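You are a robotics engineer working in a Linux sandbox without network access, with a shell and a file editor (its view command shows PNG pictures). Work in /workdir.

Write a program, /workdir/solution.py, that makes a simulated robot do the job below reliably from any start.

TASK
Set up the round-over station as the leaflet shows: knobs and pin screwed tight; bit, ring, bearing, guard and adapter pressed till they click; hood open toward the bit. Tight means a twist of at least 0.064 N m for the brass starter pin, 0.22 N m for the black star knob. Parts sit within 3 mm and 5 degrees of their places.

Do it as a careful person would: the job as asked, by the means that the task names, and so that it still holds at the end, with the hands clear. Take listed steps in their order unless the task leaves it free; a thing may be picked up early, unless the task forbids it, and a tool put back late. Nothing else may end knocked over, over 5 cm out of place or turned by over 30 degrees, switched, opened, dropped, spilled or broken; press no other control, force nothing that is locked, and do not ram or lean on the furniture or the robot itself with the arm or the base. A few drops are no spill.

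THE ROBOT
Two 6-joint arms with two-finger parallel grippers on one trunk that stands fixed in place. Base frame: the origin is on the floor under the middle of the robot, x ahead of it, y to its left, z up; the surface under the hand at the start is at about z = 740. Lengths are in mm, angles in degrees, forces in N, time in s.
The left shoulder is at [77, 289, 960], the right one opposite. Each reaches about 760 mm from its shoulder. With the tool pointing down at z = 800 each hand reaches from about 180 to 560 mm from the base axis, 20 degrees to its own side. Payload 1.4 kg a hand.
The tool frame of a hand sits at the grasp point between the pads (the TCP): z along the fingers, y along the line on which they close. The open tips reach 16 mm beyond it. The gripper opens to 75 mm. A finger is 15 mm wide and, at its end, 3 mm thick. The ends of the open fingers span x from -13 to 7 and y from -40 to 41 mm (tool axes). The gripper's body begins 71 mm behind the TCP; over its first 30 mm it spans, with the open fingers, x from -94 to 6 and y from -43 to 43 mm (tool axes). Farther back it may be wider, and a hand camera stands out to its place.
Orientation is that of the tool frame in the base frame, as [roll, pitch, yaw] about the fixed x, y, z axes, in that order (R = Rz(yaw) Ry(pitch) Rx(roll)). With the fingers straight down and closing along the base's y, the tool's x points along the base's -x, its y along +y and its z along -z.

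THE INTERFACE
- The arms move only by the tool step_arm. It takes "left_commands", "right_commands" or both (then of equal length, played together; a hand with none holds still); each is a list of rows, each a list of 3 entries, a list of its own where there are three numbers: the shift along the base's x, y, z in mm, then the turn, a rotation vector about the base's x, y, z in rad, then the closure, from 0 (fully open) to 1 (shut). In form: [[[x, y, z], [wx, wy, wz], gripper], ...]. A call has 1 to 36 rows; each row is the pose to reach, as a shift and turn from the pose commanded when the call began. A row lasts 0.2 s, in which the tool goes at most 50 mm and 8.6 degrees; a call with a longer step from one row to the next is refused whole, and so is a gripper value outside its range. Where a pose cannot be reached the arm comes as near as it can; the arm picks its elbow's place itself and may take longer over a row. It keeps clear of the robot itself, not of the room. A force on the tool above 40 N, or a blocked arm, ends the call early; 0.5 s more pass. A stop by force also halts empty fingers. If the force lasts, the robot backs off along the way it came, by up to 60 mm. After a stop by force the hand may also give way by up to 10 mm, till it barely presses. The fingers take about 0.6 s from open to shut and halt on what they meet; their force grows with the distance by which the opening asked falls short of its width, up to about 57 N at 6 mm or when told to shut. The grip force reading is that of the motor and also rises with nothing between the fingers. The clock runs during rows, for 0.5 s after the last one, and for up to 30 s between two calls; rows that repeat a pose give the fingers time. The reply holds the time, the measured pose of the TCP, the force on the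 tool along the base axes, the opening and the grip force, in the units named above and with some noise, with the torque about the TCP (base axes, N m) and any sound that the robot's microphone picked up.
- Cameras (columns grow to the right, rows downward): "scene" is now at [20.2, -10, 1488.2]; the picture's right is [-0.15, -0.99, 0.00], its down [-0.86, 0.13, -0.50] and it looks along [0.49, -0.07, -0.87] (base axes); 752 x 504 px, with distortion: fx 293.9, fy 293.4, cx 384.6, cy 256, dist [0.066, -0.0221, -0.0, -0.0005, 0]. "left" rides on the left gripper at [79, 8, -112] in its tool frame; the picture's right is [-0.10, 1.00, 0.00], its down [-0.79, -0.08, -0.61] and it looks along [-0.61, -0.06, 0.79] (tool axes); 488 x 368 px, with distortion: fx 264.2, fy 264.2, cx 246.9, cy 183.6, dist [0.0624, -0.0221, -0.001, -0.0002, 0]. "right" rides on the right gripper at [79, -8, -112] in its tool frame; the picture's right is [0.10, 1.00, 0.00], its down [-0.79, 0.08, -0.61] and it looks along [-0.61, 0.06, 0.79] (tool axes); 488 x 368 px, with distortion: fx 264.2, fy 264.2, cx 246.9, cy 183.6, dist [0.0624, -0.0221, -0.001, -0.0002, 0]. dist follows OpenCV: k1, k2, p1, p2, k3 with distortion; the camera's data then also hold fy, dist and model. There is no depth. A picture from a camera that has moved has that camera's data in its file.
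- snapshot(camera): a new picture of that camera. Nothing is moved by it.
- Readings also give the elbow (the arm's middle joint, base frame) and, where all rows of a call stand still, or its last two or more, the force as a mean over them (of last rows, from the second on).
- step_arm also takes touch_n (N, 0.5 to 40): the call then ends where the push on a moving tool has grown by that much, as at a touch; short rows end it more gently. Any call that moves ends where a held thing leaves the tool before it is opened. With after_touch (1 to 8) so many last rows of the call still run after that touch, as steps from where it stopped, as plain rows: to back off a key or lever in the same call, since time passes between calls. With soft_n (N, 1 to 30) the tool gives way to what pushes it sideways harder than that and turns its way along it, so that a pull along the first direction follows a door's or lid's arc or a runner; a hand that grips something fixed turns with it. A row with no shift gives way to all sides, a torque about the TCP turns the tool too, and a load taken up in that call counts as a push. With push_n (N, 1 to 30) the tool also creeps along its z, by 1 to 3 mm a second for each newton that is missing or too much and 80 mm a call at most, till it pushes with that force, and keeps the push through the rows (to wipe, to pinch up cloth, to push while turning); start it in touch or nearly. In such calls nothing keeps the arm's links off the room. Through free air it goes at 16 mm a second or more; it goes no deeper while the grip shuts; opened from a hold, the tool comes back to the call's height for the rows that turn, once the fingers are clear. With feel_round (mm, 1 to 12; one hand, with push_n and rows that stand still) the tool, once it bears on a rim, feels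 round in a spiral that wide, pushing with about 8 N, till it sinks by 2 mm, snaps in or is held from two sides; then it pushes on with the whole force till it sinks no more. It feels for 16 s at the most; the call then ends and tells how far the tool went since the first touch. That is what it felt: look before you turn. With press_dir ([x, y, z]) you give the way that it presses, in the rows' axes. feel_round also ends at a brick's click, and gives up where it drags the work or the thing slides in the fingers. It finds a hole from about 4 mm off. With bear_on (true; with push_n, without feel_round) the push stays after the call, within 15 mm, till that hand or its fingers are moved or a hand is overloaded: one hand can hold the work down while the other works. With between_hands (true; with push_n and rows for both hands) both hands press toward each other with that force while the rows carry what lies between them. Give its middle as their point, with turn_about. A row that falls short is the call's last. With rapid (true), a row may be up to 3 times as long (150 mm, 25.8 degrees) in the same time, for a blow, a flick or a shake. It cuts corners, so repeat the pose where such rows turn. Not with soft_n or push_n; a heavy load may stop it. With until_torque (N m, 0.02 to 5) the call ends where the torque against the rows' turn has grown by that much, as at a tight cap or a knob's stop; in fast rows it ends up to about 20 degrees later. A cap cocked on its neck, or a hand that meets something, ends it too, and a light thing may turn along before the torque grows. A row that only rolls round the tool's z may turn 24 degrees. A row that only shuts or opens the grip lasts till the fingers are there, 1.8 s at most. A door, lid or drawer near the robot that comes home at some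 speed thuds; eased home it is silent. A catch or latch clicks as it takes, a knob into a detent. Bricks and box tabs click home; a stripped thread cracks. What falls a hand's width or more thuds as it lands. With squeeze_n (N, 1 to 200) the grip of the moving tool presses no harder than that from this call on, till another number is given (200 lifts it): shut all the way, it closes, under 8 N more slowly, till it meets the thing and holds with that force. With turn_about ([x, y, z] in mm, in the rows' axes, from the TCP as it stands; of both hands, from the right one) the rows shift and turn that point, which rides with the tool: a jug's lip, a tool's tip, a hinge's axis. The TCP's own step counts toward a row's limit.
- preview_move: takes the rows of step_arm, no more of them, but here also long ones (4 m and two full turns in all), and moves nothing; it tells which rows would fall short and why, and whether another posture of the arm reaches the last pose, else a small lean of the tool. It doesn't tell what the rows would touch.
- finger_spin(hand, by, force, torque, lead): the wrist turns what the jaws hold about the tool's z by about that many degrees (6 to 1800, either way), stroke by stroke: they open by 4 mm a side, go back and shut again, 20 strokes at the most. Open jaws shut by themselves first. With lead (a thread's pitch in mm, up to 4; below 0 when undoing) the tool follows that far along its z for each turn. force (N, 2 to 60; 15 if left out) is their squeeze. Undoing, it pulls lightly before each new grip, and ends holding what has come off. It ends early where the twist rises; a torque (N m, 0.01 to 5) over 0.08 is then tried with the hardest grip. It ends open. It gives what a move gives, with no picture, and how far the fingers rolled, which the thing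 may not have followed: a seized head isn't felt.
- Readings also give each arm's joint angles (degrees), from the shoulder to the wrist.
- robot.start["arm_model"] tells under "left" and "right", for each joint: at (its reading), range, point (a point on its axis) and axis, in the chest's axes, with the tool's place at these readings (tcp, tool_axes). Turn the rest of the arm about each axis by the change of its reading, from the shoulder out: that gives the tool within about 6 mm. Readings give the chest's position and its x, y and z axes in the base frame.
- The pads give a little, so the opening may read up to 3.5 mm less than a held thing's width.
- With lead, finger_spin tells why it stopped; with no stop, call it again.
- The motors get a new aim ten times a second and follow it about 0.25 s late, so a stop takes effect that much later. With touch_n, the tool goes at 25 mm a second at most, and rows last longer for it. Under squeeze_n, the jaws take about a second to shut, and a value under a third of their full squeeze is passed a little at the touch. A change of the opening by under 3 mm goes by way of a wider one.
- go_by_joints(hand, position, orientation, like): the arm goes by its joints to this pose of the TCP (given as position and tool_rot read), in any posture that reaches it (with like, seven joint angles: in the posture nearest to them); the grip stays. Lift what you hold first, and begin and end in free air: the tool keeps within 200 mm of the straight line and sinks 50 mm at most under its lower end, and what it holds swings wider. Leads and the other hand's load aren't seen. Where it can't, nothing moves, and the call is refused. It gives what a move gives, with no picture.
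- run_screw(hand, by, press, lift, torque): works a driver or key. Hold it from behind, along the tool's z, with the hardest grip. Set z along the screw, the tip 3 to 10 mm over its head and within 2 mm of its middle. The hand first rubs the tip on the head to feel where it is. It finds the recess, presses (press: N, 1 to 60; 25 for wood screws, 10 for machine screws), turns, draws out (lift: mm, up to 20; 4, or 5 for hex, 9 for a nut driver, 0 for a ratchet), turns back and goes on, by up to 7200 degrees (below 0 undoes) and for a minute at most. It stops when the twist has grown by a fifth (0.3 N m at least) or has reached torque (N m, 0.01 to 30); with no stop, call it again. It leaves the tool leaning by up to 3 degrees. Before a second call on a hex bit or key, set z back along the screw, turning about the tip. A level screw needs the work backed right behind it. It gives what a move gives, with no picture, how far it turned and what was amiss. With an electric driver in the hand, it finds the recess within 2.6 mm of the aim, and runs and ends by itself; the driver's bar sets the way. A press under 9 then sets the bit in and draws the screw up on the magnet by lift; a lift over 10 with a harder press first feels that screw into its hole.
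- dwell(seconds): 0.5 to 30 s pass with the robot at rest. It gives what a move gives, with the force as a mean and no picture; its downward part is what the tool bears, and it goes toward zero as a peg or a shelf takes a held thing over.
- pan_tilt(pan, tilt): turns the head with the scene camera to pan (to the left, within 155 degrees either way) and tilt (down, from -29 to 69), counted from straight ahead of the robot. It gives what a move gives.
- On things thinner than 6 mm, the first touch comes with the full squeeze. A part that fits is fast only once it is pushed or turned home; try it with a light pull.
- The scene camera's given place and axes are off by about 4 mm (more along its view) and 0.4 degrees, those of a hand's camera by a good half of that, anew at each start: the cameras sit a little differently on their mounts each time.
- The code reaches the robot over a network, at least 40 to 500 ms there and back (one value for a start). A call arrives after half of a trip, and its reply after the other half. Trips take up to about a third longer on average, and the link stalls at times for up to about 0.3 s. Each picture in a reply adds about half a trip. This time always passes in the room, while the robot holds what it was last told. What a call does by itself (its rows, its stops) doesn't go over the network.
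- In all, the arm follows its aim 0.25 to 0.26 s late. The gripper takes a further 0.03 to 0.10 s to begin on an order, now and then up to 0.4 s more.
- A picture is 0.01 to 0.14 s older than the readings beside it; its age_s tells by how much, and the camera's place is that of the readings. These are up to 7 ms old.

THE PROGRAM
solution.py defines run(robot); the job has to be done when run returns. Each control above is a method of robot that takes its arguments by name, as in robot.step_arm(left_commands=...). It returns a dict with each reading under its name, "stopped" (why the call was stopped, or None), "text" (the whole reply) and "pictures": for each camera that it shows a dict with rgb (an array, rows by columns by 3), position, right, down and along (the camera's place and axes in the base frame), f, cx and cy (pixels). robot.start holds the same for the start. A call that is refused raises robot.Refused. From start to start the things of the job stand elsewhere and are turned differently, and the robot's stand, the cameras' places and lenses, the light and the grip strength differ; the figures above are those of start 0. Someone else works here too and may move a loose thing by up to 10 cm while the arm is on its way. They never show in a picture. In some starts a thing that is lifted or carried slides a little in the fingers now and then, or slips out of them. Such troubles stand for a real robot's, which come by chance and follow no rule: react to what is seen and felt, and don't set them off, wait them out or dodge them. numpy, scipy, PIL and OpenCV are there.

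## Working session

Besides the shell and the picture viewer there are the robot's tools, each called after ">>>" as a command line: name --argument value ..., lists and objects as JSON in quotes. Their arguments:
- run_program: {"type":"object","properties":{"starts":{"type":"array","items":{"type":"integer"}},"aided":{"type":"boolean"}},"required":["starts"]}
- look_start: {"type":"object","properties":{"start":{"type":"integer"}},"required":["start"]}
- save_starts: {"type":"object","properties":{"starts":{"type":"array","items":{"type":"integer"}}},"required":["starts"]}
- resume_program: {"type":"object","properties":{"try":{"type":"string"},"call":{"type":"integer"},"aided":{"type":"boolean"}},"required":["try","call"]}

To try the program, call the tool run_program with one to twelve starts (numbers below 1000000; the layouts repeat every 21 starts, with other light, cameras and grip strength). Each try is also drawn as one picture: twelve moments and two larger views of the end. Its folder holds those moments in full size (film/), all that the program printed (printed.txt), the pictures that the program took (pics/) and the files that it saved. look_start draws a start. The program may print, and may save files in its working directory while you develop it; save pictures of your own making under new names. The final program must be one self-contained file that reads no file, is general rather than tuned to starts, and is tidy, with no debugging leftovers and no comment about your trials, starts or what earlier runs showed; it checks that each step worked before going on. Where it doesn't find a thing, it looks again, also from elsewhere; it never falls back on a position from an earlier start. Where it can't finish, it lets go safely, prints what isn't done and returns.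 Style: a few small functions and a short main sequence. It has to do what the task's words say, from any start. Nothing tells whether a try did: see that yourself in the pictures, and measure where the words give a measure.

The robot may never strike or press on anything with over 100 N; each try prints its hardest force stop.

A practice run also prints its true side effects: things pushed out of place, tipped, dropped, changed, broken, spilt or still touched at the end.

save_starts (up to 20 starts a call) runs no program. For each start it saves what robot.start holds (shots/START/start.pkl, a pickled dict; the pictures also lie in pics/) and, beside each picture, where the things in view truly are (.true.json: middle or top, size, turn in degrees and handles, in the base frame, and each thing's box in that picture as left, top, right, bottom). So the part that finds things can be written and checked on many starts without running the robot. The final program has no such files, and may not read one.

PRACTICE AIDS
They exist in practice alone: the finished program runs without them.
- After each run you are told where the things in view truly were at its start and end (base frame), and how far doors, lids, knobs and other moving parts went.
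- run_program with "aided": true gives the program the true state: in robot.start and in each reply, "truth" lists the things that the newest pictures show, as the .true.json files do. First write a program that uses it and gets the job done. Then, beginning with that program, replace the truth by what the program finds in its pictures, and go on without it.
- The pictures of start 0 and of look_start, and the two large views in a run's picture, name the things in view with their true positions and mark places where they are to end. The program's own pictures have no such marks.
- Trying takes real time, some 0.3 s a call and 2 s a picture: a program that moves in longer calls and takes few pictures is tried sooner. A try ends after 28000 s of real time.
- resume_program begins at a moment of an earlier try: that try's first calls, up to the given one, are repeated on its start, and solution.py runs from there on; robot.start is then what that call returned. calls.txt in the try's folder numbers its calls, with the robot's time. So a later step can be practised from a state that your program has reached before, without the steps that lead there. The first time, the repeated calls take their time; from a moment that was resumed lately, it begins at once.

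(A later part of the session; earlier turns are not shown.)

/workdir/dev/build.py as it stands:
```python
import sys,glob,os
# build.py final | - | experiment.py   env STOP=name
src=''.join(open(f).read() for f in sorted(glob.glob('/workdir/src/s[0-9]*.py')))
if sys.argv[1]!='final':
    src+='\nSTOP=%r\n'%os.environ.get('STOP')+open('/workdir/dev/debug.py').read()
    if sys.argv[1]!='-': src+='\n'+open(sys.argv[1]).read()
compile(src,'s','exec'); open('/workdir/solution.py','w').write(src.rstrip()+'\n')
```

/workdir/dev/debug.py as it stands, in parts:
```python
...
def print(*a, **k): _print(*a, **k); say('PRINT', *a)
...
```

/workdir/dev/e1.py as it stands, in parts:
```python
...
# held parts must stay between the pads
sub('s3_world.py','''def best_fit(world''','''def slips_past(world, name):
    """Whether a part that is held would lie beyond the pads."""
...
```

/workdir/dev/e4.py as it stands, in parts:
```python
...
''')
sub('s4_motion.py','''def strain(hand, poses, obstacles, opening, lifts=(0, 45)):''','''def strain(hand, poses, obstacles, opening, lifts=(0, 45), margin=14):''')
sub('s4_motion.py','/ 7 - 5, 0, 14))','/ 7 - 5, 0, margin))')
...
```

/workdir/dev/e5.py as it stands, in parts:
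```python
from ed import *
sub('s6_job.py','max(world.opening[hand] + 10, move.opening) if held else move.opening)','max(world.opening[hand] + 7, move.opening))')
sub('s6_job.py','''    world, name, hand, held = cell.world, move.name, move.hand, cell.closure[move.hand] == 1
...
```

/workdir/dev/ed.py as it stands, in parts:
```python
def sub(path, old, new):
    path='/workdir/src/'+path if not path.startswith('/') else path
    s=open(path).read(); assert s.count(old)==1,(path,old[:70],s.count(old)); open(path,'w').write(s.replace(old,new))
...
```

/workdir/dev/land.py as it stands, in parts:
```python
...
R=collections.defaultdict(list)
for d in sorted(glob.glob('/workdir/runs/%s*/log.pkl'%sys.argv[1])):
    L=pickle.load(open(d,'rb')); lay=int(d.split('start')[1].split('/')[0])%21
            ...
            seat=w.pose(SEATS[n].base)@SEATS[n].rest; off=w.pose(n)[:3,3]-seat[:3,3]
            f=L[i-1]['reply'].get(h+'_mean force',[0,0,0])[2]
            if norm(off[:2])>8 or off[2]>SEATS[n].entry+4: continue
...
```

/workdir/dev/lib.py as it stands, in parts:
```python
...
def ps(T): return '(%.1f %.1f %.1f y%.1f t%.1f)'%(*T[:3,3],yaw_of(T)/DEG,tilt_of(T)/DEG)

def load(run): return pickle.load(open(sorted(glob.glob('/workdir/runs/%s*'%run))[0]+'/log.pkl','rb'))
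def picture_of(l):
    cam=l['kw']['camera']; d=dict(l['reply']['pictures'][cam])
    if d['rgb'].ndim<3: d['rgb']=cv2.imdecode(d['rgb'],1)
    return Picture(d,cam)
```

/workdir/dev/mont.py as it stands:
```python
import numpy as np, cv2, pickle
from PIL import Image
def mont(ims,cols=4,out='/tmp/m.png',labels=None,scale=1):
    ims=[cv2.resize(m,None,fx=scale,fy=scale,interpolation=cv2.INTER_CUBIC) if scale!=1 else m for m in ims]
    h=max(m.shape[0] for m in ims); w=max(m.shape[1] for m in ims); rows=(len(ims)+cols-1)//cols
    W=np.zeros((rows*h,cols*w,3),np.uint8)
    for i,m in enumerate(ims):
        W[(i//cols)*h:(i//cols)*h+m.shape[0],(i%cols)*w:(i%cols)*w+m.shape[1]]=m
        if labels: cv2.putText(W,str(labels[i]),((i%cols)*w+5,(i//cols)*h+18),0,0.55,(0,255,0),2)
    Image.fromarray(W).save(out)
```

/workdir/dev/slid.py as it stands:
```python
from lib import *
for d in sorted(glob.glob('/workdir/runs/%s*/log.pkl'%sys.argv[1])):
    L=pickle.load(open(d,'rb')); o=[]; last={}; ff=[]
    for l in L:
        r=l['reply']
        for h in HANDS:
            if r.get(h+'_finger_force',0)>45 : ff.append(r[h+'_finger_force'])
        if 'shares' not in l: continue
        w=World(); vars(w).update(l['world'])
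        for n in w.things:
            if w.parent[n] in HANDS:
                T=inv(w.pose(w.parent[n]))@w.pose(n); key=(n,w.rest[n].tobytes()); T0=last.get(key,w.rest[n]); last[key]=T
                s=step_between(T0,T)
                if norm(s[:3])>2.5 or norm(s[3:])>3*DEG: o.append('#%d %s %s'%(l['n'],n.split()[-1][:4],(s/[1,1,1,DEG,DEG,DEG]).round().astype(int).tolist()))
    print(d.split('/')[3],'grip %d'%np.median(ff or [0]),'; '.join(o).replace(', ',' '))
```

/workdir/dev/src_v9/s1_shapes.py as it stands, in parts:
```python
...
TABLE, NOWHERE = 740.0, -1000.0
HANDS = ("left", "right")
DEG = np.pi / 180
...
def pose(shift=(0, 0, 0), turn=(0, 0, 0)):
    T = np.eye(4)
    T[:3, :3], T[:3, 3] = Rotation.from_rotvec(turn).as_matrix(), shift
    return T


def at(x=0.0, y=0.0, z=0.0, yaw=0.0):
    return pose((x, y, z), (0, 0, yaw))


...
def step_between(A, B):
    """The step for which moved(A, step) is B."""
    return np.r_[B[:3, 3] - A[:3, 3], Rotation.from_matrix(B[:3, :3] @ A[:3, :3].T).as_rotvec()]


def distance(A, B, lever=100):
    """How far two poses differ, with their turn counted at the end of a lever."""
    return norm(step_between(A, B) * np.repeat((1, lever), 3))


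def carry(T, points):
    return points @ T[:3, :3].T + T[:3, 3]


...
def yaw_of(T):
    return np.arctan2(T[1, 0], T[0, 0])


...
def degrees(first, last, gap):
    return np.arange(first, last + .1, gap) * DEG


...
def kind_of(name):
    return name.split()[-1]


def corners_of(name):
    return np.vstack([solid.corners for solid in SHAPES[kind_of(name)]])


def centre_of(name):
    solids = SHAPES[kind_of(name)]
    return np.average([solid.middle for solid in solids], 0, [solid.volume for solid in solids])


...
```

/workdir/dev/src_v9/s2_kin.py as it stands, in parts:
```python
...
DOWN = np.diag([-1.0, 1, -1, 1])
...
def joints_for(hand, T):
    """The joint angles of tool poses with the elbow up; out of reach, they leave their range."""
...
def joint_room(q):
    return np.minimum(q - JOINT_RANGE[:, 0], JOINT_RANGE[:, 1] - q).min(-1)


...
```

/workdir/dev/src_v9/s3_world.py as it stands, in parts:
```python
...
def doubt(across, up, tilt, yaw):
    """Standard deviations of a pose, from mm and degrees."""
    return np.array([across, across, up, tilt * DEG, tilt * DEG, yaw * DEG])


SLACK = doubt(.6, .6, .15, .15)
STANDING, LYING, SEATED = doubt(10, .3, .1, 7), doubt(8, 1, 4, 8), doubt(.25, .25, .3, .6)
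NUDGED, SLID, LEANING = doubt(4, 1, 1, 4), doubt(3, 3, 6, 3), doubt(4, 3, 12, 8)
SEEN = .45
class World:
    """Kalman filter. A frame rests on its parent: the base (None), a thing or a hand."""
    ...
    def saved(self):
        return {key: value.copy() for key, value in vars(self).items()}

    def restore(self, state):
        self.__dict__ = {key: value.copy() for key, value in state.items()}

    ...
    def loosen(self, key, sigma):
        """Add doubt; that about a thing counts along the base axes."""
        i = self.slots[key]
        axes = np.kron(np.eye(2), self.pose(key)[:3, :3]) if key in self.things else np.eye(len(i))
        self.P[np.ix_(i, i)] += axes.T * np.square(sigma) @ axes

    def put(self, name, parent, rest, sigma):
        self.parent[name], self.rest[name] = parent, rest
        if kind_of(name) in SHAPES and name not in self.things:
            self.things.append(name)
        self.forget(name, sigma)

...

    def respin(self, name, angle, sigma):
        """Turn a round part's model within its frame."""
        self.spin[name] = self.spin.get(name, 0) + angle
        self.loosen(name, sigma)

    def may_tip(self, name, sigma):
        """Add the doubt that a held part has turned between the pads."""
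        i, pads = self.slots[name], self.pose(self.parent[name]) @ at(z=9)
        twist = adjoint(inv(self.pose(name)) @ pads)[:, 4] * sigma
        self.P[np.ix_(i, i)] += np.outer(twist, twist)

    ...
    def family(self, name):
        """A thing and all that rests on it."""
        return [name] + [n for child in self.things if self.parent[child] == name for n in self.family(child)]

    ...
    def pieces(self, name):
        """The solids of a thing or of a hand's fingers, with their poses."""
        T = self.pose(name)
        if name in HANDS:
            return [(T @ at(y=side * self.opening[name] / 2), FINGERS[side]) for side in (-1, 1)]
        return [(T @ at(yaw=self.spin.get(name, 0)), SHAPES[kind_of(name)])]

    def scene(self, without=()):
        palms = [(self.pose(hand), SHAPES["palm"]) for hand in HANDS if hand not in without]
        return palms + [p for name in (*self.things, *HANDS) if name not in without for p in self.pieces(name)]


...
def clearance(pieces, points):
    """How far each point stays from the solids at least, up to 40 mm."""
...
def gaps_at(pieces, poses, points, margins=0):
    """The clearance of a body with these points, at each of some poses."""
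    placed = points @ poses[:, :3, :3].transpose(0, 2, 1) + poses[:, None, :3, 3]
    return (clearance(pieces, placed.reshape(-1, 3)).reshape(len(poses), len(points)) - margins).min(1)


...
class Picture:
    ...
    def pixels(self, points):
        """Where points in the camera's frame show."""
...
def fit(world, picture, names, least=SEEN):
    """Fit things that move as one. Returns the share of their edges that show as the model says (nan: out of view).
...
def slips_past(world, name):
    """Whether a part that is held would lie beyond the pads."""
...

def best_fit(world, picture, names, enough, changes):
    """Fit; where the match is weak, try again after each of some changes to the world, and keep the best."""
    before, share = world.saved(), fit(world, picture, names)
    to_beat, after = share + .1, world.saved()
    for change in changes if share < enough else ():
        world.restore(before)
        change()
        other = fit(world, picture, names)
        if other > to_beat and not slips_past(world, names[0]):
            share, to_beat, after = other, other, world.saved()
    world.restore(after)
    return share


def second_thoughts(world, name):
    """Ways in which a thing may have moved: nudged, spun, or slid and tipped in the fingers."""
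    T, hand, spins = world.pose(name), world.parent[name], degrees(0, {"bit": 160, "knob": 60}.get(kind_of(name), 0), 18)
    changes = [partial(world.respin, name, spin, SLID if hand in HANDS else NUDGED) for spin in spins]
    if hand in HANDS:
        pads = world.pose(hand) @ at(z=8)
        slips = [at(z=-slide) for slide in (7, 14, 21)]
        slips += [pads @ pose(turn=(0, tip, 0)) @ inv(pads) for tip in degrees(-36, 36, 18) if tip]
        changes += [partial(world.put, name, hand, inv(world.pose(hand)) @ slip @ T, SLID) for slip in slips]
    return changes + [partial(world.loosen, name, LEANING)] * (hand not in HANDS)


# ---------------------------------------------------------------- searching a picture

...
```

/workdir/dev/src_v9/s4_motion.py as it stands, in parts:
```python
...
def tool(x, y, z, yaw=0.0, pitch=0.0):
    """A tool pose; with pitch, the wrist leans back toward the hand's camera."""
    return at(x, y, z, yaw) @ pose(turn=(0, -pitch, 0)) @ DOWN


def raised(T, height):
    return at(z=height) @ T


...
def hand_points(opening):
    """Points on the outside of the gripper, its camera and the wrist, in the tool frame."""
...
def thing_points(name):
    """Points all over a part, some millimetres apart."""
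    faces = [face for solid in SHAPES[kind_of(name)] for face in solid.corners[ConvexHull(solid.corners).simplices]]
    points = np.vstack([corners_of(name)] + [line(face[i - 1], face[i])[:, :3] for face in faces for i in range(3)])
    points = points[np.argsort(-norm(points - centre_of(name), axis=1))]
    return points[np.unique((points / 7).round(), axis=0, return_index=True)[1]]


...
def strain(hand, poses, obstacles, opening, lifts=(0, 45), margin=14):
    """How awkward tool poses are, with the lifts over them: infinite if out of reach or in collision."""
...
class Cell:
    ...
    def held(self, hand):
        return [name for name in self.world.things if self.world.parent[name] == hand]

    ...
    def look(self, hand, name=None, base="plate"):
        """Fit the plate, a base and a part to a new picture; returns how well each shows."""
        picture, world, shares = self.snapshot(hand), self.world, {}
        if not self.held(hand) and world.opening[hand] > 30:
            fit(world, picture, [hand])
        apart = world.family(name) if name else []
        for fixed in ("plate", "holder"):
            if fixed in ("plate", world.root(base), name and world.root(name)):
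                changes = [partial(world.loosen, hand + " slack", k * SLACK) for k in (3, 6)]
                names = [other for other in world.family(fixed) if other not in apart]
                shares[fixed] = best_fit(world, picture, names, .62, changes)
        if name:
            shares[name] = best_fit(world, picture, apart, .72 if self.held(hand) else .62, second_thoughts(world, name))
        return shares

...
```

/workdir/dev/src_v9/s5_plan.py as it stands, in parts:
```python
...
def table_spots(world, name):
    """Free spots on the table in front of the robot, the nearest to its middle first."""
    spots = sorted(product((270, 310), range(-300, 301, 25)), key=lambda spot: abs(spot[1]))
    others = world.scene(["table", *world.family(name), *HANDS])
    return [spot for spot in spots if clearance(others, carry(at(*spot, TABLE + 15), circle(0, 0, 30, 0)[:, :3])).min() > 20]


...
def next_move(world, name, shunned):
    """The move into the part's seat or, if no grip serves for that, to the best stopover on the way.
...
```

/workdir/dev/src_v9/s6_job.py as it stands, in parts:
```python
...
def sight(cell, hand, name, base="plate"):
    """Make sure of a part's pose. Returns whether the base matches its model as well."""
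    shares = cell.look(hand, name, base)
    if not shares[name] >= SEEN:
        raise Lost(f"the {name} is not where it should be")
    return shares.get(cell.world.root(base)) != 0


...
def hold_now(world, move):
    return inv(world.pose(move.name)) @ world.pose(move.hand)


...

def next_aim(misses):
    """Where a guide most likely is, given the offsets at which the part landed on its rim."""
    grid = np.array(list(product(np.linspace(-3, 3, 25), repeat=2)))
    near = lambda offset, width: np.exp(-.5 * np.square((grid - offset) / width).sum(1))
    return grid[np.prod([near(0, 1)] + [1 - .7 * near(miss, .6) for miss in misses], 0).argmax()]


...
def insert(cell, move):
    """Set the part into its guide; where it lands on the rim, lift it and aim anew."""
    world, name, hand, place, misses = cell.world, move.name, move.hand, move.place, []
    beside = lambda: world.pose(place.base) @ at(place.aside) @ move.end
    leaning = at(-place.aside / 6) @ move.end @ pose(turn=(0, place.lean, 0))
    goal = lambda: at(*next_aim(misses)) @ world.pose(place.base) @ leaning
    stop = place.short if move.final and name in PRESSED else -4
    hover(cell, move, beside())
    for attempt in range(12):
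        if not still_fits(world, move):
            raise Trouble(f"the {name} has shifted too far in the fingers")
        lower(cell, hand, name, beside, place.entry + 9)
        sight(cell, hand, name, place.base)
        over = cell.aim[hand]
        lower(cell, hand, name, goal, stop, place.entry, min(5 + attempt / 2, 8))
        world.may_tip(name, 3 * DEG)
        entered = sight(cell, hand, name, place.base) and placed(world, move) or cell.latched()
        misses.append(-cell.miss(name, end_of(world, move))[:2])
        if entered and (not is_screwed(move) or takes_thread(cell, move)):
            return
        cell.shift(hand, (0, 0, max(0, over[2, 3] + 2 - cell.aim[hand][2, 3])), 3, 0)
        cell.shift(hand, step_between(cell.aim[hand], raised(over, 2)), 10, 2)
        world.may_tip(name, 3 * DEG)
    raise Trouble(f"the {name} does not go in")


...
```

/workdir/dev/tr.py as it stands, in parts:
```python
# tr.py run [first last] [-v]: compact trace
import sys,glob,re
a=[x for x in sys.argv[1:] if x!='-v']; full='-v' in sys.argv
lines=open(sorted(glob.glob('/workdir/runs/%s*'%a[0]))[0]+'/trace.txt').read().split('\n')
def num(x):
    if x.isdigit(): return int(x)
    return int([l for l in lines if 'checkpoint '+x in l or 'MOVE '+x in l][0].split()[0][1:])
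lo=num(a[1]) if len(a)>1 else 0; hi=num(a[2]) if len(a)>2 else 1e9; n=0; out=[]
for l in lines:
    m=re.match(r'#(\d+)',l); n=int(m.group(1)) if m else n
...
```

```bash
cd /workdir/dev; cat > t7.py <<'E'
from lib import *
L=load('031_start328'); N={l['n']:l for l in L}
def W(n,k='world'):
    w=World(); w.restore(N[n][k]); w.P=w.P.astype(float); return w
move=next_move(W(195),'fence',[]); print(move.hand,ps(move.start.rest),move.start.base)
world=W(423); name,hand='fence',move.hand
T = world.pose(move.start.base) @ move.start.rest
spots = [(T[:2, 3], 0), *product(table_spots(world, name), degrees(-90, 90, 45))]
tools = np.array([at(*spot, 0, yaw) @ at(*-T[:2, 3]) @ T @ move.hold for spot, yaw in spots])
ends = tools @ inv(hold_now(world, move))
tools[:, 2, 3] += TABLE + 2 - carry(ends[0], corners_of(name))[:, 2].min()
costs = strain(hand, tools, world.scene([name, *HANDS]), move.opening)
print(step_between(move.hold,hold_now(world,move))/[1,1,1,DEG,DEG,DEG])
for i,end in enumerate(tools @ inv(hold_now(world, move))):
    if i==0 or np.isfinite(costs[i]): print(spots[i],'%.1f'%costs[i],ps(end),'%.0f'%clearance(world.scene(["table", name, *HANDS]), carry(end,thing_points(name))).min(),'%.1f'%(joint_room(joints_for(hand,tools[i]))/DEG))
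print(joint_room(joints_for(hand,raised(tools[0],45)))/DEG, gaps_at(world.scene([name,*HANDS]),tools[:1],hand_points(move.opening)))
E
python3 t7.py | awk 'NR<=8 || NR%6==0' | head -30;  python3 t7.py | tail -1; grep -n "" ../runs/031_start328/calls.txt | sed -n '425,432p' | cut -c1-200
```

```text
right (399.6 -360.5 0.0 y89.6 t0.0) table
[-0.1 -3.6 -2.9 14.9  0.1 -0.5]
(array([ 399.6, -360.5]), 0) inf (407.8 -360.5 778.1 y90.0 t14.9) 40 5.5
((270, 0), np.float64(-0.7853981633974483)) 0.6 (275.7 -5.8 778.1 y45.0 t14.9) 5 38.0
((270, 0), np.float64(0.0)) 1.1 (278.1 -0.0 778.1 y90.0 t14.9) 14 20.1
((270, -25), np.float64(-0.7853981633974483)) 0.6 (275.7 -30.8 778.1 y45.0 t14.9) 1 42.0
((270, -25), np.float64(0.0)) 1.0 (278.1 -25.0 778.1 y90.0 t14.9) 5 21.9
((270, 25), np.float64(-0.7853981633974483)) 0.6 (275.7 19.2 778.1 y45.0 t14.9) 14 34.3
((270, -50), np.float64(0.7853981633974483)) 2.6 (275.8 -44.3 778.1 y135.0 t14.9) 11 11.1
((270, -75), np.float64(0.7853981633974483)) 1.8 (275.8 -69.3 778.1 y135.0 t14.9) 11 14.2
((270, -100), np.float64(0.7853981633974483)) 1.4 (275.8 -94.3 778.1 y135.0 t14.9) 11 16.9
((270, -125), np.float64(1.5707963267948966)) 1.0 (270.0 -116.9 778.1 y-180.0 t14.9) -1 23.8
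((270, 150), np.float64(-0.7853981633974483)) 0.8 (275.7 144.2 778.1 y45.0 t14.9) 14 20.6
((270, 175), np.float64(-0.7853981633974483)) 0.9 (275.7 169.2 778.1 y45.0 t14.9) 14 18.5
((270, 200), np.float64(-0.7853981633974483)) 0.9 (275.7 194.2 778.1 y45.0 t14.9) 14 16.7
((270, 225), np.float64(-0.7853981633974483)) 1.0 (275.7 219.2 778.1 y45.0 t14.9) 14 15.0
((270, -300), np.float64(1.5707963267948966)) 0.8 (270.0 -291.9 778.1 y-180.0 t14.9) 5 40.4
-2.9509485047767017 [40.]
425:425 872.9 s step_arm
426:426 879.3 s step_arm
427:427 882.2 s step_arm
428:428 884.5 s step_arm
429:429 886.4 s step_arm
430:430 888.5 s step_arm
431:431 890.5 s step_arm
432:432 892.2 s step_arm
```

```bash
cd /workdir/dev; cat > mkfirst.py <<'E'
# cache of first and second looks before grasps, and looks at held parts
from lib import *
import re
out=[]
for d in sorted(glob.glob('/workdir/runs/%s*'%sys.argv[1])):
    N={l['n']:l for l in pickle.load(open(d+'/log.pkl','rb'))}; k=9
    for l in open(d+'/trace.txt'):
        if ' MOVE ' in l: k=0; name=' '.join(l.split('MOVE ')[1].split('(')[0].split()[:-1])
        if 'PRINT' in l: k=9
        if k<5 and ' look ' in l:
            n=int(l.split()[0][1:]); out.append((d[-3:],name,k,N[n])); k+=1
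pickle.dump(out,open('first.pkl','wb')); print(len(out))
E
python3 mkfirst.py 031; ls -la first.pkl; cat > t8.py <<'E'
from lib import *
C=pickle.load(open('first.pkl','rb'))
for run,name,k,l in C:
    if name!='fence' or k: continue
    pic=picture_of(l); o=[]
    for s in (0,15,25,40,60,100,-15,-25,-40,-60,-100):
        w=World(); w.restore(l['world']); w.P=w.P.astype(float); T=w.pose(name)
        w.put(name,None,T@at(y=s),doubt(4,.3,.1,1))
        sh=best_fit(w,pic,[name],float(sys.argv[1]),second_thoughts(w,name)); e=(inv(T)@w.pose(name))[1,3]
        o.append('%.2f'%sh+('/e%d'%e if abs(e)>3 else ''))
    print(run,l['n'],' '.join(o))
E
python3 t8.py .62
```

```text
804
-rw-r--r-- 1 agent agent 412022439 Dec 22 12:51 first.pkl
317 229 0.94 0.94/e4 0.92/e7 0.73/e12 0.54/e58 0.67/e100 0.94/e-4 0.82/e-6 0.49/e-38 0.52/e-58 0.47/e-108
318 213 0.91 0.90/e4 0.82/e8 0.74/e13 0.64/e58 0.54/e90 0.92/e-4 0.82/e-7 0.51/e-40 0.50/e-59 0.51/e-108
318 238 0.96 0.95 0.95 0.58/e42 0.56/e59 0.78/e102 0.96 0.86 0.48/e-34 0.57/e-59 0.46/e-101
319 213 0.89 0.90/e4 0.72/e8 0.64/e13 0.54/e57 0.62/e95 0.89/e-4 0.88/e-7 0.50/e-32 0.48/e-58 0.51/e-90
319 236 0.84 0.84 0.84 0.48/e58 0.47/e59 0.71/e101 0.84 0.84 0.00/e-39 0.54/e-59 0.00/e-99
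320 459 0.94 0.94 0.94/e3 0.00/e40 0.46/e59 0.54/e98 0.95 0.93 0.46/e-30 0.53/e-58 0.73/e-103
321 210 0.94 0.95 0.95/e4 0.78/e8 0.57/e58 0.56/e101 0.94 0.95 0.56/e-54 0.54/e-58 0.47/e-109
322 212 0.92 0.92 0.93/e4 0.67/e9 0.56/e58 0.51/e102 0.92 0.73 0.52/e-30 0.49/e-58 0.46/e-109
324 200 0.94 0.93/e4 0.78/e9 0.62/e16 0.54/e58 0.76/e94 0.93/e-4 0.74/e-5 0.50/e-37 0.53/e-59 0.54/e-90
324 228 0.94 0.94 0.95 0.49/e43 0.54/e59 0.48/e108 0.94 0.94 0.55/e-29 0.56/e-59 0.48/e-109
325 210 0.82 0.82/e4 0.72/e7 0.62/e11 0.46/e58 0.46/e103 0.82/e-4 0.84/e-6 0.49/e-40 0.49/e-58 0.46/e-108
325 235 0.81 0.82 0.81/e3 0.00/e40 0.52/e59 0.00/e100 0.81 0.81 0.00/e-40 0.50/e-59 0.54/e-106
327 254 0.93 0.93/e3 0.83/e6 0.65/e11 0.55/e58 0.55/e98 0.93/e-3 0.77/e-5 0.51/e-40 0.49/e-58 0.50/e-98
327 281 0.85 0.85 0.70/e3 0.56/e9 0.46/e57 0.66/e95 0.86 0.86/e-3 0.00/e-40 0.00/e-59 0.00/e-100
327 308 0.90 0.89 0.79/e5 0.67/e12 0.52/e58 0.75/e95 0.91 0.91 0.45/e-40 0.46/e-56 0.00/e-100
328 199 0.53 0.53/e7 0.67/e51 0.92/e51 0.92/e60 0.60/e99 0.50/e-5 0.54/e-25 0.54/e-32 0.47/e-58 0.47/e-105
328 467 0.92 0.91/e3 0.87/e5 0.77/e9 0.51/e59 0.54/e107 0.90/e-3 0.67/e-8 0.53/e-33 0.60/e-59 0.60/e-100
329 247 0.93 0.93/e3 0.82/e7 0.72/e11 0.57/e58 0.60/e94 0.93/e-3 0.92/e-4 0.56/e-40 0.48/e-58 0.47/e-109
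329 270 0.93 0.92 0.91 0.49/e39 0.50/e59 0.46/e108 0.92 0.92 0.52/e-29 0.61/e-58 0.50/e-109
330 243 0.89 0.87/e3 0.85/e5 0.58/e53 0.57/e58 0.59/e89 0.87/e-3 0.87/e-5 0.47/e-54 0.51/e-59 0.45/e-110
```

```bash
cd /workdir/dev; python3 - <<'E'
from ed import *
sub('s3_world.py','''def best_fit(world, picture, names, enough, changes):
    """Fit; where the match is weak, try again after each of some changes to the world, and keep the best."""
    before, share = world.saved(), fit(world, picture, names)
    to_beat, after = share + .1, world.saved()
    for change in changes if share < enough else ():
        world.restore(before)
        change()
        other = fit(world, picture, names)
        if other > to_beat and not slips_past(world, names[0]):
''','''def outline(world, picture, name):
    return picture.pixels(carry(inv(world.pose(picture.frame)) @ world.pieces(name)[0][0], corners_of(name)))


def best_fit(world, picture, names, enough, changes):
    """Fit; where the match is weak, try again after each of some changes to the world, and keep the best.

    A change has to show in the picture, which tells little about a thing's distance.
    """
    before, share = world.saved(), fit(world, picture, names)
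    to_beat, after, first = share + .1, world.saved(), outline(world, picture, names[0]) if share else np.inf
    for change in changes if share < enough else ():
        world.restore(before)
        change()
        other = fit(world, picture, names)
        shows = norm(outline(world, picture, names[0]) - first, axis=1).mean() > 1.5
        if other > to_beat and shows and not slips_past(world, names[0]):
''')
sub('s3_world.py','''    T, hand, spins = world.pose(name), world.parent[name], degrees(0, {"bit": 160, "knob": 60}.get(kind_of(name), 0), 18)
    changes = [partial(world.respin, name, spin, SLID if hand in HANDS else NUDGED) for spin in spins]
    if hand in HANDS:
        pads = world.pose(hand) @ at(z=8)
        slips = [at(z=-slide) for slide in (7, 14, 21)]
        slips += [pads @ pose(turn=(0, tip, 0)) @ inv(pads) for tip in degrees(-36, 36, 18) if tip]
        changes += [partial(world.put, name, hand, inv(world.pose(hand)) @ slip @ T, SLID) for slip in slips]
    return changes + [partial(world.loosen, name, LEANING)] * (hand not in HANDS)
''','''    T, parent, spins = world.pose(name), world.parent[name], degrees(0, {"bit": 160, "knob": 60}.get(kind_of(name), 0), 18)
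    sigma, poses = NUDGED, [T @ at(y=shift) for shift in range(-105, 106, 15) if name == "fence"]
    if parent in HANDS:
        pads = world.pose(parent) @ at(z=8)
        sigma, poses = SLID, [raised(T, -slide) for slide in (7, 14, 21)]
        poses += [pads @ pose(turn=(0, tip, 0)) @ inv(pads) @ T for tip in degrees(-36, 36, 18) if tip]
    changes = [partial(world.respin, name, spin, sigma) for spin in spins]
    changes += [partial(world.put, name, parent, inv(world.pose(parent)) @ other, sigma) for other in poses]
    return changes + [partial(world.loosen, name, LEANING)] * (parent not in HANDS)
''')
sub('s3_world.py','nudged, spun, or slid and tipped in the fingers','nudged, spun, pushed along, or slid and tipped in the fingers')
sub('s4_motion.py','''            shares[name] = best_fit(world, picture, apart, .72 if self.held(hand) else .62, second_thoughts(world, name))
''','''            enough = .72 if self.held(hand) else .8 if name == "fence" else .62
            shares[name] = best_fit(world, picture, apart, enough, second_thoughts(world, name))
''')
sub('s6_job.py','''world.scene([name, *HANDS]), move.opening)
    for i, end''','''world.scene([name, *HANDS]), move.opening, (0,))
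    for i, end''')
E
python3 t8.py .8; cat > t9.py <<'E'
from lib import *
import collections
C=pickle.load(open('first.pkl','rb')); rng=np.random.default_rng(0); R=collections.defaultdict(list)
for run,name,k,l in C:
    if k>1 or name=='fence' and run=='328': continue
    pic=picture_of(l)
    for s in range(3):
        w=World(); w.restore(l['world']); w.P=w.P.astype(float); T=w.pose(name); a=rng.uniform(0,6.3); r=rng.uniform(15,70)
        T2=at(r*np.cos(a),r*np.sin(a))@T@at(yaw=rng.uniform(-.5,.5)*(.3 if name=='fence' else 1)); p=w.parent[name]
        w.put(name,p,inv(w.pose(p))@T2,SEATED if p=='holder' or k else doubt(4,.3,.1,1))
        sh=best_fit(w,pic,[name],.8 if name=='fence' else .62,second_thoughts(w,name)); e=norm(w.pose(name)[:3,3]-T[:3,3])
        R[kind_of(name)].append((sh,e))
for k,v in R.items(): print(k,len(v),'found',sum(s>=SEEN and e<6 for s,e in v),'false',sorted('%.2f/e%d'%(s,e) for s,e in v if s>=SEEN and e>=6))
E
time python3 t9.py
```

```text
317 229 0.94 0.94/e4 0.92/e7 0.95/e-6 0.95/e-4 0.95 0.94/e-4 0.82/e-6 0.96/e-7 0.95/e-4 0.96/e-7
318 213 0.91 0.90/e4 0.82/e8 0.94/e-6 0.92/e-4 0.91 0.92/e-4 0.82/e-7 0.93/e-8 0.92/e-4 0.93/e-8
318 238 0.96 0.95 0.95 0.96 0.95 0.95 0.96 0.96 0.96 0.95 0.96
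319 213 0.89 0.90/e4 0.89/e3 0.89/e3 0.89 0.89/e3 0.89/e-4 0.88/e-7 0.89/e-3 0.89 0.89/e-3
319 236 0.84 0.84 0.84 0.85 0.84 0.85 0.84 0.84 0.84 0.84 0.84
320 459 0.94 0.94 0.94/e3 0.95 0.95 0.95 0.95 0.95 0.95 0.95 0.95
321 210 0.94 0.95 0.95/e4 0.95/e-3 0.95 0.94/e4 0.94 0.95 0.94 0.95 0.94
322 212 0.92 0.92 0.93/e4 0.92 0.92 0.92 0.92 0.92 0.92 0.92 0.92
324 200 0.94 0.93/e4 0.94 0.94 0.94 0.94 0.93/e-4 0.94 0.94 0.94 0.94
324 228 0.94 0.94 0.95 0.95 0.94 0.95 0.94 0.94 0.94 0.94 0.94
325 210 0.82 0.82/e4 0.84/e-5 0.84/e-5 0.82/e-4 0.82 0.82/e-4 0.84/e-6 0.82 0.82/e-4 0.82
325 235 0.81 0.82 0.81/e3 0.82/e3 0.81 0.82/e3 0.81 0.81 0.81 0.81 0.81
327 254 0.93 0.93/e3 0.83/e6 0.92 0.93 0.92 0.93/e-3 0.93 0.93 0.93 0.93
327 281 0.85 0.85 0.87 0.87 0.86 0.85 0.86 0.86/e-3 0.85 0.86 0.85
327 308 0.90 0.89 0.95 0.95 0.94 0.91 0.91 0.91 0.91 0.94 0.91
328 199 0.92/e59 0.92/e59 0.93/e57 0.92/e51 0.92/e60 0.93/e57 0.92/e59 0.92/e62 0.92/e62 0.92/e52 0.47/e-105
328 467 0.92 0.91/e3 0.87/e5 0.91 0.91 0.91 0.90/e-3 0.91 0.91 0.91 0.91
329 247 0.93 0.93/e3 0.82/e7 0.94 0.94 0.94 0.93/e-3 0.95 0.95 0.94 0.95
329 270 0.93 0.92 0.91 0.94 0.93 0.94 0.92 0.93 0.93 0.93 0.93
330 243 0.89 0.87/e3 0.85/e5 0.93 0.93 0.93 0.87/e-3 0.87/e-5 0.93 0.93 0.93
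bit 72 found 6 false ['0.46/e46', '0.47/e35', '0.47/e43', '0.47/e51', '0.48/e20', '0.48/e23', '0.48/e71', '0.50/e27', '0.51/e84', '0.52/e19', '0.52/e25', '0.52/e28', '0.52/e50', '0.53/e24', '0.53/e33', '0.53/e55', '0.53/e61', '0.54/e20', '0.58/e65', '0.64/e45', '0.67/e7']
ring 72 found 14 false ['0.45/e56', '0.46/e10', '0.46/e16', '0.50/e8']
bearing 96 found 12 false ['0.46/e32', '0.46/e63', '0.47/e40', '0.47/e51', '0.47/e60', '0.48/e41', '0.49/e35', '0.49/e51', '0.51/e58', '0.51/e85', '0.52/e42', '0.53/e42', '0.55/e43', '0.56/e7', '0.57/e69', '0.58/e17', '0.58/e18', '0.60/e40', '0.60/e56', '0.64/e40', '0.65/e53', '0.66/e17', '0.78/e15', '0.88/e8', '0.89/e7']
pin 72 found 18 false ['0.49/e27', '0.52/e58', '0.55/e48', '0.57/e46', '0.58/e14', '0.62/e33', '0.65/e41', '0.68/e45', '0.87/e7', '0.93/e7']
fence 108 found 54 false ['0.46/e29', '0.46/e32', '0.47/e161', '0.48/e13', '0.50/e59', '0.51/e58', '0.53/e8', '0.55/e58', '0.56/e128', '0.62/e6', '0.86/e9', '0.87/e8', '0.89/e9', '0.90/e6', '0.90/e6', '0.91/e10', '0.91/e6', '0.91/e7', '0.92/e8', '0.92/e8', '0.93/e10', '0.93/e7', '0.95/e6', '0.95/e8', '0.95/e9']
knob 150 found 29 false ['0.46/e44', '0.47/e48', '0.47/e61', '0.47/e69', '0.48/e7', '0.49/e29', '0.49/e53', '0.50/e14', '0.51/e50', '0.52/e52', '0.52/e58', '0.54/e45', '0.55/e40', '0.67/e57', '0.94/e79']
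hood 72 found 15 false ['0.46/e27', '0.55/e11', '0.61/e8']
adapter 72 found 23 false ['0.45/e41', '0.47/e49', '0.51/e8', '0.53/e9', '0.54/e7', '0.54/e8', '0.57/e6', '0.67/e9']
featherboard 168 found 29 false ['0.45/e54', '0.46/e39', '0.46/e7', '0.47/e19', '0.47/e22', '0.47/e6', '0.48/e23', '0.49/e27', '0.50/e38', '0.50/e39', '0.50/e57', '0.52/e7', '0.52/e9', '0.53/e42', '0.53/e6', '0.55/e6', '0.55/e7', '0.56/e42', '0.56/e6', '0.56/e7', '0.57/e9', '0.64/e6', '0.79/e81']
guard 78 found 16 false ['0.46/e50', '0.50/e35', '0.59/e53', '0.64/e6', '0.64/e6', '0.65/e7', '0.75/e6']
real	2m58.109s
user	2m56.116s
sys	0m1.875s
```

```bash
cd /workdir/dev; grep -ho "look .* fence [0-9.]*" ../runs/02[3-7]*/trace.txt ../runs/031*[0-79]/trace.txt | awk '{print $NF}' | sort -n | head -12 | tr '\n' ' '; python3 slid.py 031 | cut -c1-420; cat > t10.py <<'E'
from lib import *
import collections
C=pickle.load(open('first.pkl','rb')); R=collections.defaultdict(list)
if len(sys.argv)>1: SLID[:]=doubt(*eval(sys.argv[1]))
for i,(run,name,k,l) in enumerate(C):
    if k!=3 or name not in('bearing','pin','bit','ring'): continue
    pic=picture_of(l); h=l['kw']['camera']
    for s in (0,3,6):
        w=World(); w.restore(l['before']); w.P=w.P.astype(float)
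        if w.parent[name]!=h: continue
        best_fit(w,pic,[n for n in w.family('plate')],.62,[partial(w.loosen,h+' slack',3*SLACK)])
        T=w.pose(name); H=inv(w.pose(h))@T; w.rest[name]=inv(w.pose(h))@at(z=s)@w.pose(h)@w.rest[name]
        sh=best_fit(w,pic,[name],.72,second_thoughts(w,name)); e=carry(w.pose(name),centre_of(name))-carry(w.pose(h)@H,centre_of(name))
        R[name,s].append('%.1f'%(norm(e)*-np.sign(e[2])))
for k,v in sorted(R.items()): print(k,' '.join(v))
E
python3 t10.py; python3 t10.py 1,3.5,6,3
```

```text
0.66 0.68 0.69 0.70 0.71 0.71 0.71 0.72 0.72 0.73 0.73 0.73 031_start317 grip 59 
031_start318 grip 54 #53 ring [-3 0 -5 0 0 0]
031_start319 grip 54 #56 ring [-2 0 -1 0 -17 0]; #59 ring [-2 0 2 0 -2 0]; #385 knob [-2 0 -1 0 0 1]
031_start320 grip 59 #101 bear [1 -1 3 -1 16 0]; #240 bear [-5 -1 -4 6 2 -2]; #246 bear [1 0 1 7 0 -9]; #290 bear [1 -1 1 -1 8 0]
031_start321 grip 51 #527 adap [-7 0 -13 0 0 0]
031_start322 grip 51 #50 ring [-4 0 2 0 -17 0]
031_start324 grip 56 #390 knob [3 0 -1 -1 1 -3]; #407 knob [2 -1 -2 2 1 1]; #638 guar [0 1 -2 0 0 -1]
031_start325 grip 51 #55 ring [2 0 -2 0 1 0]; #69 ring [1 0 2 0 17 0]; #551 feat [-2 1 -1 0 -1 0]; #554 feat [-3 0 -2 -1 -3 0]
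031_start327 grip 53 #99 bear [0 0 1 1 5 0]
031_start328 grip 60 #270 fenc [-1 1 -3 -1 -4 0]; #333 fenc [-4 0 1 0 -5 0]
031_start329 grip 55 
031_start330 grip 52 #294 knob [-2 0 -2 0 1 0]; #580 feat [7 0 -3 0 15 0]
('bearing', 0) 0.1 -0.1 0.1 0.0 5.3 -0.6 -0.0 0.1 -0.1 -0.1 -0.2 0.2 -0.1 -0.2 -0.1
('bearing', 3) 3.3 -2.6 2.8 -1.0 -1.2 2.1 -2.0 7.3 1.8 1.5 0.9 2.7 -1.6 1.2 5.8
('bearing', 6) -1.8 -3.8 1.5 4.3 1.8 0.6 0.3 3.7 0.3 4.1 3.5 -2.3 -0.3 -0.9 -3.0
('bit', 0) 0.1 0.0 0.1 -0.0 0.1 0.1 -0.1 -0.0 0.1 -0.2 -0.2 0.1
('bit', 3) 0.2 -0.6 -1.1 -1.5 1.1 0.5 -1.9 0.9 0.9 -2.1 -1.2 1.3
('bit', 6) 3.3 -1.6 0.8 -3.6 0.7 -1.6 -0.4 -2.5 0.3 -0.8 -1.9 2.5
('pin', 0) -0.0 -0.1 0.0 0.2 0.1 0.2 -0.0 0.1 0.3 0.1 0.0 -0.0
('pin', 3) 1.6 6.7 7.1 6.5 1.5 -0.2 -1.5 2.2 3.0 6.6 7.0 -1.1
('pin', 6) 3.3 -3.9 0.5 4.5 0.2 0.8 -3.1 4.4 1.9 4.4 -2.3 -2.0
('ring', 0) 0.5 0.1 0.3 0.1 0.5 0.4 0.4 0.2 0.1 0.2 0.2 0.6
('ring', 3) 1.3 0.8 0.5 1.2 -0.4 0.5 1.7 0.7 1.6 -0.1 0.3 1.5
('ring', 6) -0.6 1.2 0.2 -0.6 2.3 -0.2 0.6 0.5 0.1 0.9 0.2 0.4
('bearing', 0) 0.1 -0.1 0.1 0.0 0.0 -0.6 -0.0 0.1 -0.1 -0.1 -0.2 0.2 -0.1 -0.2 -0.1
('bearing', 3) 0.5 -0.5 0.8 0.7 -2.6 1.4 -0.3 2.7 0.3 -3.2 -1.2 1.1 -0.8 0.6 0.6
('bearing', 6) -0.5 -0.3 0.6 0.6 -1.9 1.0 -1.3 1.0 0.7 1.0 -0.4 1.8 -1.1 -0.7 0.4
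('bit', 0) 0.1 0.0 0.1 -0.0 0.1 0.1 -0.1 -0.0 0.1 -0.2 -0.2 0.1
('bit', 3) 2.4 -0.2 1.6 0.5 0.5 0.9 -0.6 1.1 0.6 -0.9 0.2 0.2
('bit', 6) 0.6 -0.6 1.2 -1.5 0.7 -0.6 -1.2 -0.1 0.3 -1.3 -0.9 -0.3
('pin', 0) -0.0 -0.1 0.0 0.2 0.1 0.2 -0.0 0.1 0.3 0.1 0.0 -0.0
('pin', 3) -0.3 0.5 1.1 2.4 0.8 0.2 -0.3 2.3 2.0 0.0 -0.3 -0.3
('pin', 6) -0.5 0.9 0.8 0.5 0.4 0.1 -0.6 1.9 1.7 -0.4 -0.6 -0.5
('ring', 0) 0.5 0.1 0.3 0.1 0.5 0.4 0.4 0.2 0.1 0.2 0.2 0.6
('ring', 3) 1.2 0.7 0.4 0.2 1.0 0.7 2.2 0.6 1.9 2.0 0.3 2.0
('ring', 6) 1.9 1.2 -1.5 -1.6 1.7 -1.4 0.6 -1.1 1.2 0.4 1.2 -1.1
```

```bash
cd /workdir/dev; cat > slid.py <<'E'
from lib import *
for d in sorted(glob.glob('/workdir/runs/%s*/log.pkl'%sys.argv[1])):
    L=pickle.load(open(d,'rb')); o=[]
    for i,l in enumerate(L):
        if 'shares' not in l or 'before' not in l: continue
        w=World(); vars(w).update(l['world']); b=World(); vars(b).update(l['before'])
        for n in w.things:
            h=w.parent[n]
            if h in HANDS:
                C=at(*centre_of(n)); Y=at(yaw=-yaw_of(w.pose(h)@DOWN))
                s=step_between(Y@w.pose(h)@inv(b.pose(h))@b.pose(n)@C,Y@w.pose(n)@C); f=L[i-1]['reply'].get(h+'_mean force',[0,0,0])[2]
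                if norm(s[:3])>2 or norm(s[3:])>4*DEG: o.append('#%d %s %s f%d'%(l['n'],n.split()[-1][:4],(s/[1,1,1,DEG,DEG,DEG]).round().astype(int).tolist(),f))
    if o: print(d.split('/')[3],'; '.join(o).replace(', ',' '))
E
python3 slid.py 0[23] | cut -c1-400 | tail -24; python3 tr.py 031_start321 521 535 | cut -c1-140;  python3 tr.py 031_start318 47 56 | cut -c1-140
```

```text
020_start12 #42 bit [2 -1 11 0 -1 -1] f-2; #47 bit [2 0 -4 0 7 0] f0; #57 bit [2 0 -6 1 16 -1] f6
020_start2 #32 bit [-2 1 -1 -1 -2 0] f-1; #34 bit [8 -1 2 3 -36 -1] f0
023_start108 #48 ring [5 1 3 0 0 0] f0
023_start115 #104 pin [0 0 -2 0 -8 0] f0; #119 pin [1 0 1 0 7 0] f7
024_start123 #76 fenc [1 0 -4 0 -3 0] f-4
027_start203 #47 ring [2 0 1 -1 0 0] f-1
028_start317 #14 bit [1 0 -1 7 1 0] f-1
028_start318 #70 ring [-2 0 2 1 2 0] f5
028_start328 #14 bit [0 0 0 8 0 -1] f-2
029_start319 #58 ring [5 1 4 1 2 0] f0
030_start203 #13 bit [0 -1 0 5 1 -1] f-1; #66 ring [2 0 1 0 0 0] f0
030_start330 #65 ring [-2 0 2 0 1 0] f9
031_start319 #56 ring [-2 0 2 0 1 0] f6; #59 ring [2 0 -2 0 -2 0] f0; #385 knob [1 0 2 1 0 0] f0
031_start320 #101 bear [3 -1 -2 1 -2 0] f0; #240 bear [1 -1 5 -6 38 -1] f0; #246 bear [0 1 -2 -13 16 1] f5; #290 bear [2 -1 -1 1 -10 0] f0
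031_start321 #527 adap [0 0 -6 0 0 0] f0; #647 guar [1 -1 1 0 0 0] f-1
031_start322 #46 ring [1 1 2 -1 0 0] f-1
031_start324 #390 knob [-2 0 0 0 1 3] f0; #407 knob [-2 0 0 -1 1 -2] f0; #638 guar [-1 1 2 -1 0 1] f-1
031_start325 #46 ring [2 1 1 0 0 0] f-1; #55 ring [-2 0 2 0 1 0] f5; #69 ring [3 0 -2 0 -1 0] f9; #490 hood [3 1 0 0 1 1] f-1; #551 feat [1 1 2 0 -1 0] f-1; #554 feat [1 0 -3 0 -3 1] f0
031_start327 #99 bear [0 0 -1 -1 5 0] f0
031_start328 #270 fenc [1 0 -5 1 -4 0] f7; #333 fenc [1 0 -3 0 -5 0] f8
031_start330 #294 knob [2 0 3 0 1 0] f0; #664 guar [1 2 0 1 0 -2] f0
#521 v [-0.4 -0.3 -0.3|-0.0 -0.0 0.1] [-1 0 1]
#522 jaws 32.9 [2 0 4]
#524 look plate 0.94 adapter 0.95 (513.6 -255.5 775.3 y-0.2 t0.5) <514 -254 797 y21 t0>
#524 insert
#527 look plate 0.91 adapter 0.98 (543.4 -80.8 859.2 y-71.3 t1.0) <543 -80 882 y-50 t1>
#529 v [2.2 0.8 28.9|0.2 -0.5 -0.0] [-1 -1 -1]
#530 look plate 0.92 adapter 0.89 (548.5 -79.7 843.4 y-72.3 t0.6) <548 -79 866 y-51 t1>
#535 v [-0.2 0.2 14.4|-0.0 -0.0 0.0] [0 0 1]
#47 v [-0.0 0.0 15.0|0.0 -0.0 0.2] [0 0 1]
#48 look plate 0.83 ring 0.75 (431.1 -34.5 788.3 y-48.0 t0.1) <440 -30 792 y-48 t0> <405 241 767 y-20 t0>
#52 v [0.6 0.3 3.0|-0.2 -0.1 0.2] [0 1 7]
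#53 look plate 0.70 ring 0.76 (432.5 -35.7 775.8 y-48.1 t0.7) <440 -30 781 y-48 t0> <405 241 767 y-20 t0>
#53 let_go
#55 jaws 64.8 [-2 2 2]
```

```bash
cd /workdir/dev; grep -n "respin\|SLID" ../src/*.py | cut -c1-120; python3 - <<'E'
from ed import *
sub('s3_world.py','''    def respin(self, name, angle, sigma):
        """Turn a round part's model within its frame."""
        self.spin[name] = self.spin.get(name, 0) + angle
        self.loosen(name, sigma)
''','''    def unsettle(self, name, shift, spin=0):
        """Take it that a thing has made about this shift in the room; a round part's model may spin within its frame."""
        base, held = self.pose(self.parent[name]), self.parent[name] in HANDS
        self.rest[name], self.spin[name] = inv(base) @ shift @ base @ self.rest[name], self.spin.get(name, 0) + spin
        self.loosen(name, SLID if held else NUDGED)
        if held:
            self.may_tip(name, 6 * DEG)
''')
s=open('/workdir/src/s3_world.py').read(); a=s.index('    T, parent, spins = world.pose(name)'); b=s.index('# ---------------------------------------------------------------- searching a picture')
s=s[:a]+'''    hand, spins = world.parent[name], degrees(0, {"bit": 160, "knob": 60}.get(kind_of(name), 0), 18)
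    shifts = [at(*world.pose(name)[:3, 1] * step) for step in range(-105, 106, 15) if name == "fence"]
    if hand in HANDS:
        pads = world.pose(hand) @ at(z=8)
        shifts = [at(z=-slide) for slide in (7, 14, 21)]
        shifts += [pads @ pose(turn=(0, tip, 0)) @ inv(pads) for tip in degrees(-36, 36, 18) if tip]
    changes = [partial(world.unsettle, name, at(), spin) for spin in spins]
    changes += [partial(world.unsettle, name, shift) for shift in shifts]
    return changes + [partial(world.loosen, name, LEANING)] * (hand not in HANDS)


'''+s[b:]
open('/workdir/src/s3_world.py','w').write(s)
sub('s3_world.py','doubt(3, 3, 6, 3)','doubt(1.2, 3.5, 4, 3)')
sub('s6_job.py','''    if not shares[name] >= SEEN:
''','''    if not shares[name] >= (.58 if name == "fence" else SEEN):  # its long edges also match one another
''')
sub('s6_job.py','''def next_aim(misses):
    """Where a guide most likely is, given the offsets at which the part landed on its rim."""
    grid = np.array(list(product(np.linspace(-3, 3, 25), repeat=2)))
    near = lambda offset, width: np.exp(-.5 * np.square((grid - offset) / width).sum(1))
    return grid[np.prod([near(0, 1)] + [1 - .7 * near(miss, .6) for miss in misses], 0).argmax()]
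''','''def next_aim(misses, yaw):
    """Where a guide most likely is, given the offsets at which the part landed on its rim.

    The doubt is greatest in the direction in which the camera looks.
    """
    grid = np.array(list(product(np.arange(-6, 7, .25), np.arange(-3, 3, .25), [0])))
    odds = (1 + np.square((grid - (.5, 0, 0)) / (3, 1.5, 1)).sum(1)) ** -2
    grid = carry(at(yaw=yaw), grid)[:, :2]
    for miss in misses:
        odds *= 1 - .85 * np.exp(-np.square(grid - miss).sum(1) / 1.5)
    return grid[odds.argmax()]
''')
sub('s6_job.py','''    goal = lambda: at(*next_aim(misses)) @ world.pose(place.base) @ leaning
''','''    goal = lambda: at(*next_aim(misses, yaw_of(beside() @ move.hold @ DOWN))) @ world.pose(place.base) @ leaning
''')
E
cat > t10.py <<'E'
from lib import *
import collections
C=pickle.load(open('first.pkl','rb')); R=collections.defaultdict(list)
for i,(run,name,k,l) in enumerate(C):
    if k!=3 or name not in('bearing','pin','bit','ring','guard','left knob') or int(run)%2: continue
    pic=picture_of(l); h=l['kw']['camera']
    w=World(); w.restore(l['before']); w.P=w.P.astype(float)
    if w.parent[name]!=h: continue
    best_fit(w,pic,[n for n in w.family('plate')],.62,[partial(w.loosen,h+' slack',3*SLACK)]); S=w.saved(); pads=w.pose(h)@at(z=10)
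    for s,M in (('0',at()),('z3',at(z=3)),('z10',at(z=10)),('t9',pads@pose(turn=(0,.16,0))@inv(pads)),('t-9',pads@pose(turn=(0,-.16,0))@inv(pads)),('x3',at(*pads[:3,0]*3))):
        w.restore(S); T=w.pose(name); H=inv(w.pose(h))@T; w.rest[name]=inv(w.pose(h))@M@w.pose(h)@w.rest[name]
        sh=best_fit(w,pic,[name],.72,second_thoughts(w,name)); e=w.pose(name)[:3,3]-(w.pose(h)@H)[:3,3]
        R[name,s].append(norm(e[:2]))
for n in sorted({k[0] for k in R}): print(n,*['%s %.1f/%.1f'%(k[1],np.mean(v),max(v)) for k,v in R.items() if k[0]==n],sep='   ')
E
(SRC=src_v9 python3 t10.py > /tmp/o1 &  python3 t10.py > /tmp/o2; wait); cat /tmp/o1; echo; cat /tmp/o2; python3 - <<'E'
from lib import *
m=[]
for i in range(12): m.append(next_aim(m,0)); 
print(np.round(m,2).tolist()); print(DOWN, yaw_of(tool(0,0,0,.5,.3)@DOWN))
E
```

```text
../src/s3_world.py:10:NUDGED, SLID, LEANING = doubt(4, 1, 1, 4), doubt(3, 3, 6, 3), doubt(4, 3, 12, 8)
../src/s3_world.py:58:    def respin(self, name, angle, sigma):
../src/s3_world.py:394:        sigma, poses = SLID, [raised(T, -slide) for slide in (7, 14, 21)]
../src/s3_world.py:396:    changes = [partial(world.respin, name, spin, sigma) for spin in spins]
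bearing   0 0.5/3.7   z3 1.6/4.5   z10 1.7/4.5   t9 1.2/1.6   t-9 1.7/4.1   x3 1.5/2.4
bit   0 0.1/0.2   z3 0.8/1.5   z10 1.0/1.4   t9 1.2/2.2   t-9 2.0/4.5   x3 0.8/1.6
guard   0 0.1/0.1   z3 0.6/1.7   z10 0.5/0.9   t9 0.5/1.0   t-9 0.6/1.4   x3 0.5/0.9
left knob   0 0.1/0.2   z3 0.2/0.5   z10 0.5/0.9   t9 0.6/0.9   t-9 0.8/1.1   x3 0.2/0.5
pin   0 0.1/0.1   z3 2.4/4.2   z10 2.7/4.2   t9 1.0/2.5   t-9 0.6/1.0   x3 1.2/4.1
ring   0 0.3/0.5   z3 0.8/1.4   z10 0.8/1.3   t9 0.6/0.9   t-9 1.1/2.0   x3 0.7/1.4

bearing   0 0.1/0.5   z3 1.2/4.9   z10 0.9/1.9   t9 1.6/4.4   t-9 1.3/1.8   x3 2.3/5.6
bit   0 0.1/0.2   z3 1.0/1.6   z10 1.5/1.9   t9 0.8/1.5   t-9 0.8/1.4   x3 1.0/2.0
guard   0 0.1/0.1   z3 0.4/0.6   z10 0.4/0.6   t9 0.4/0.9   t-9 0.4/0.9   x3 0.5/1.0
left knob   0 0.1/0.2   z3 0.3/0.7   z10 0.6/1.4   t9 0.3/0.7   t-9 0.3/0.6   x3 0.3/0.6
pin   0 0.1/0.1   z3 1.3/3.7   z10 1.2/2.1   t9 2.1/3.5   t-9 0.7/0.9   x3 1.2/2.4
ring   0 0.3/0.5   z3 0.9/1.4   z10 0.4/0.8   t9 0.6/1.2   t-9 0.9/1.8   x3 0.6/1.3
[[0.5, 0.0], [-1.0, 0.0], [2.0, 0.0], [0.75, -1.0], [0.0, 1.0], [3.25, 0.0], [-2.25, 0.0], [1.75, 1.25], [-0.75, -1.25], [2.25, -1.25], [-1.5, 1.25], [4.75, 0.0]]
[[-1.  0.  0.  0.]
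 [ 0.  1.  0.  0.]
 [ 0.  0. -1.  0.]
 [ 0.  0.  0.  1.]] 0.5000000000000001
```

```bash
cd /workdir/dev; STOP="left knob" python3 build.py -; rm -f ../runs/031_start3{17,18,19,21,22,24,27,29}/log.pkl
```

```text
(no output)
```

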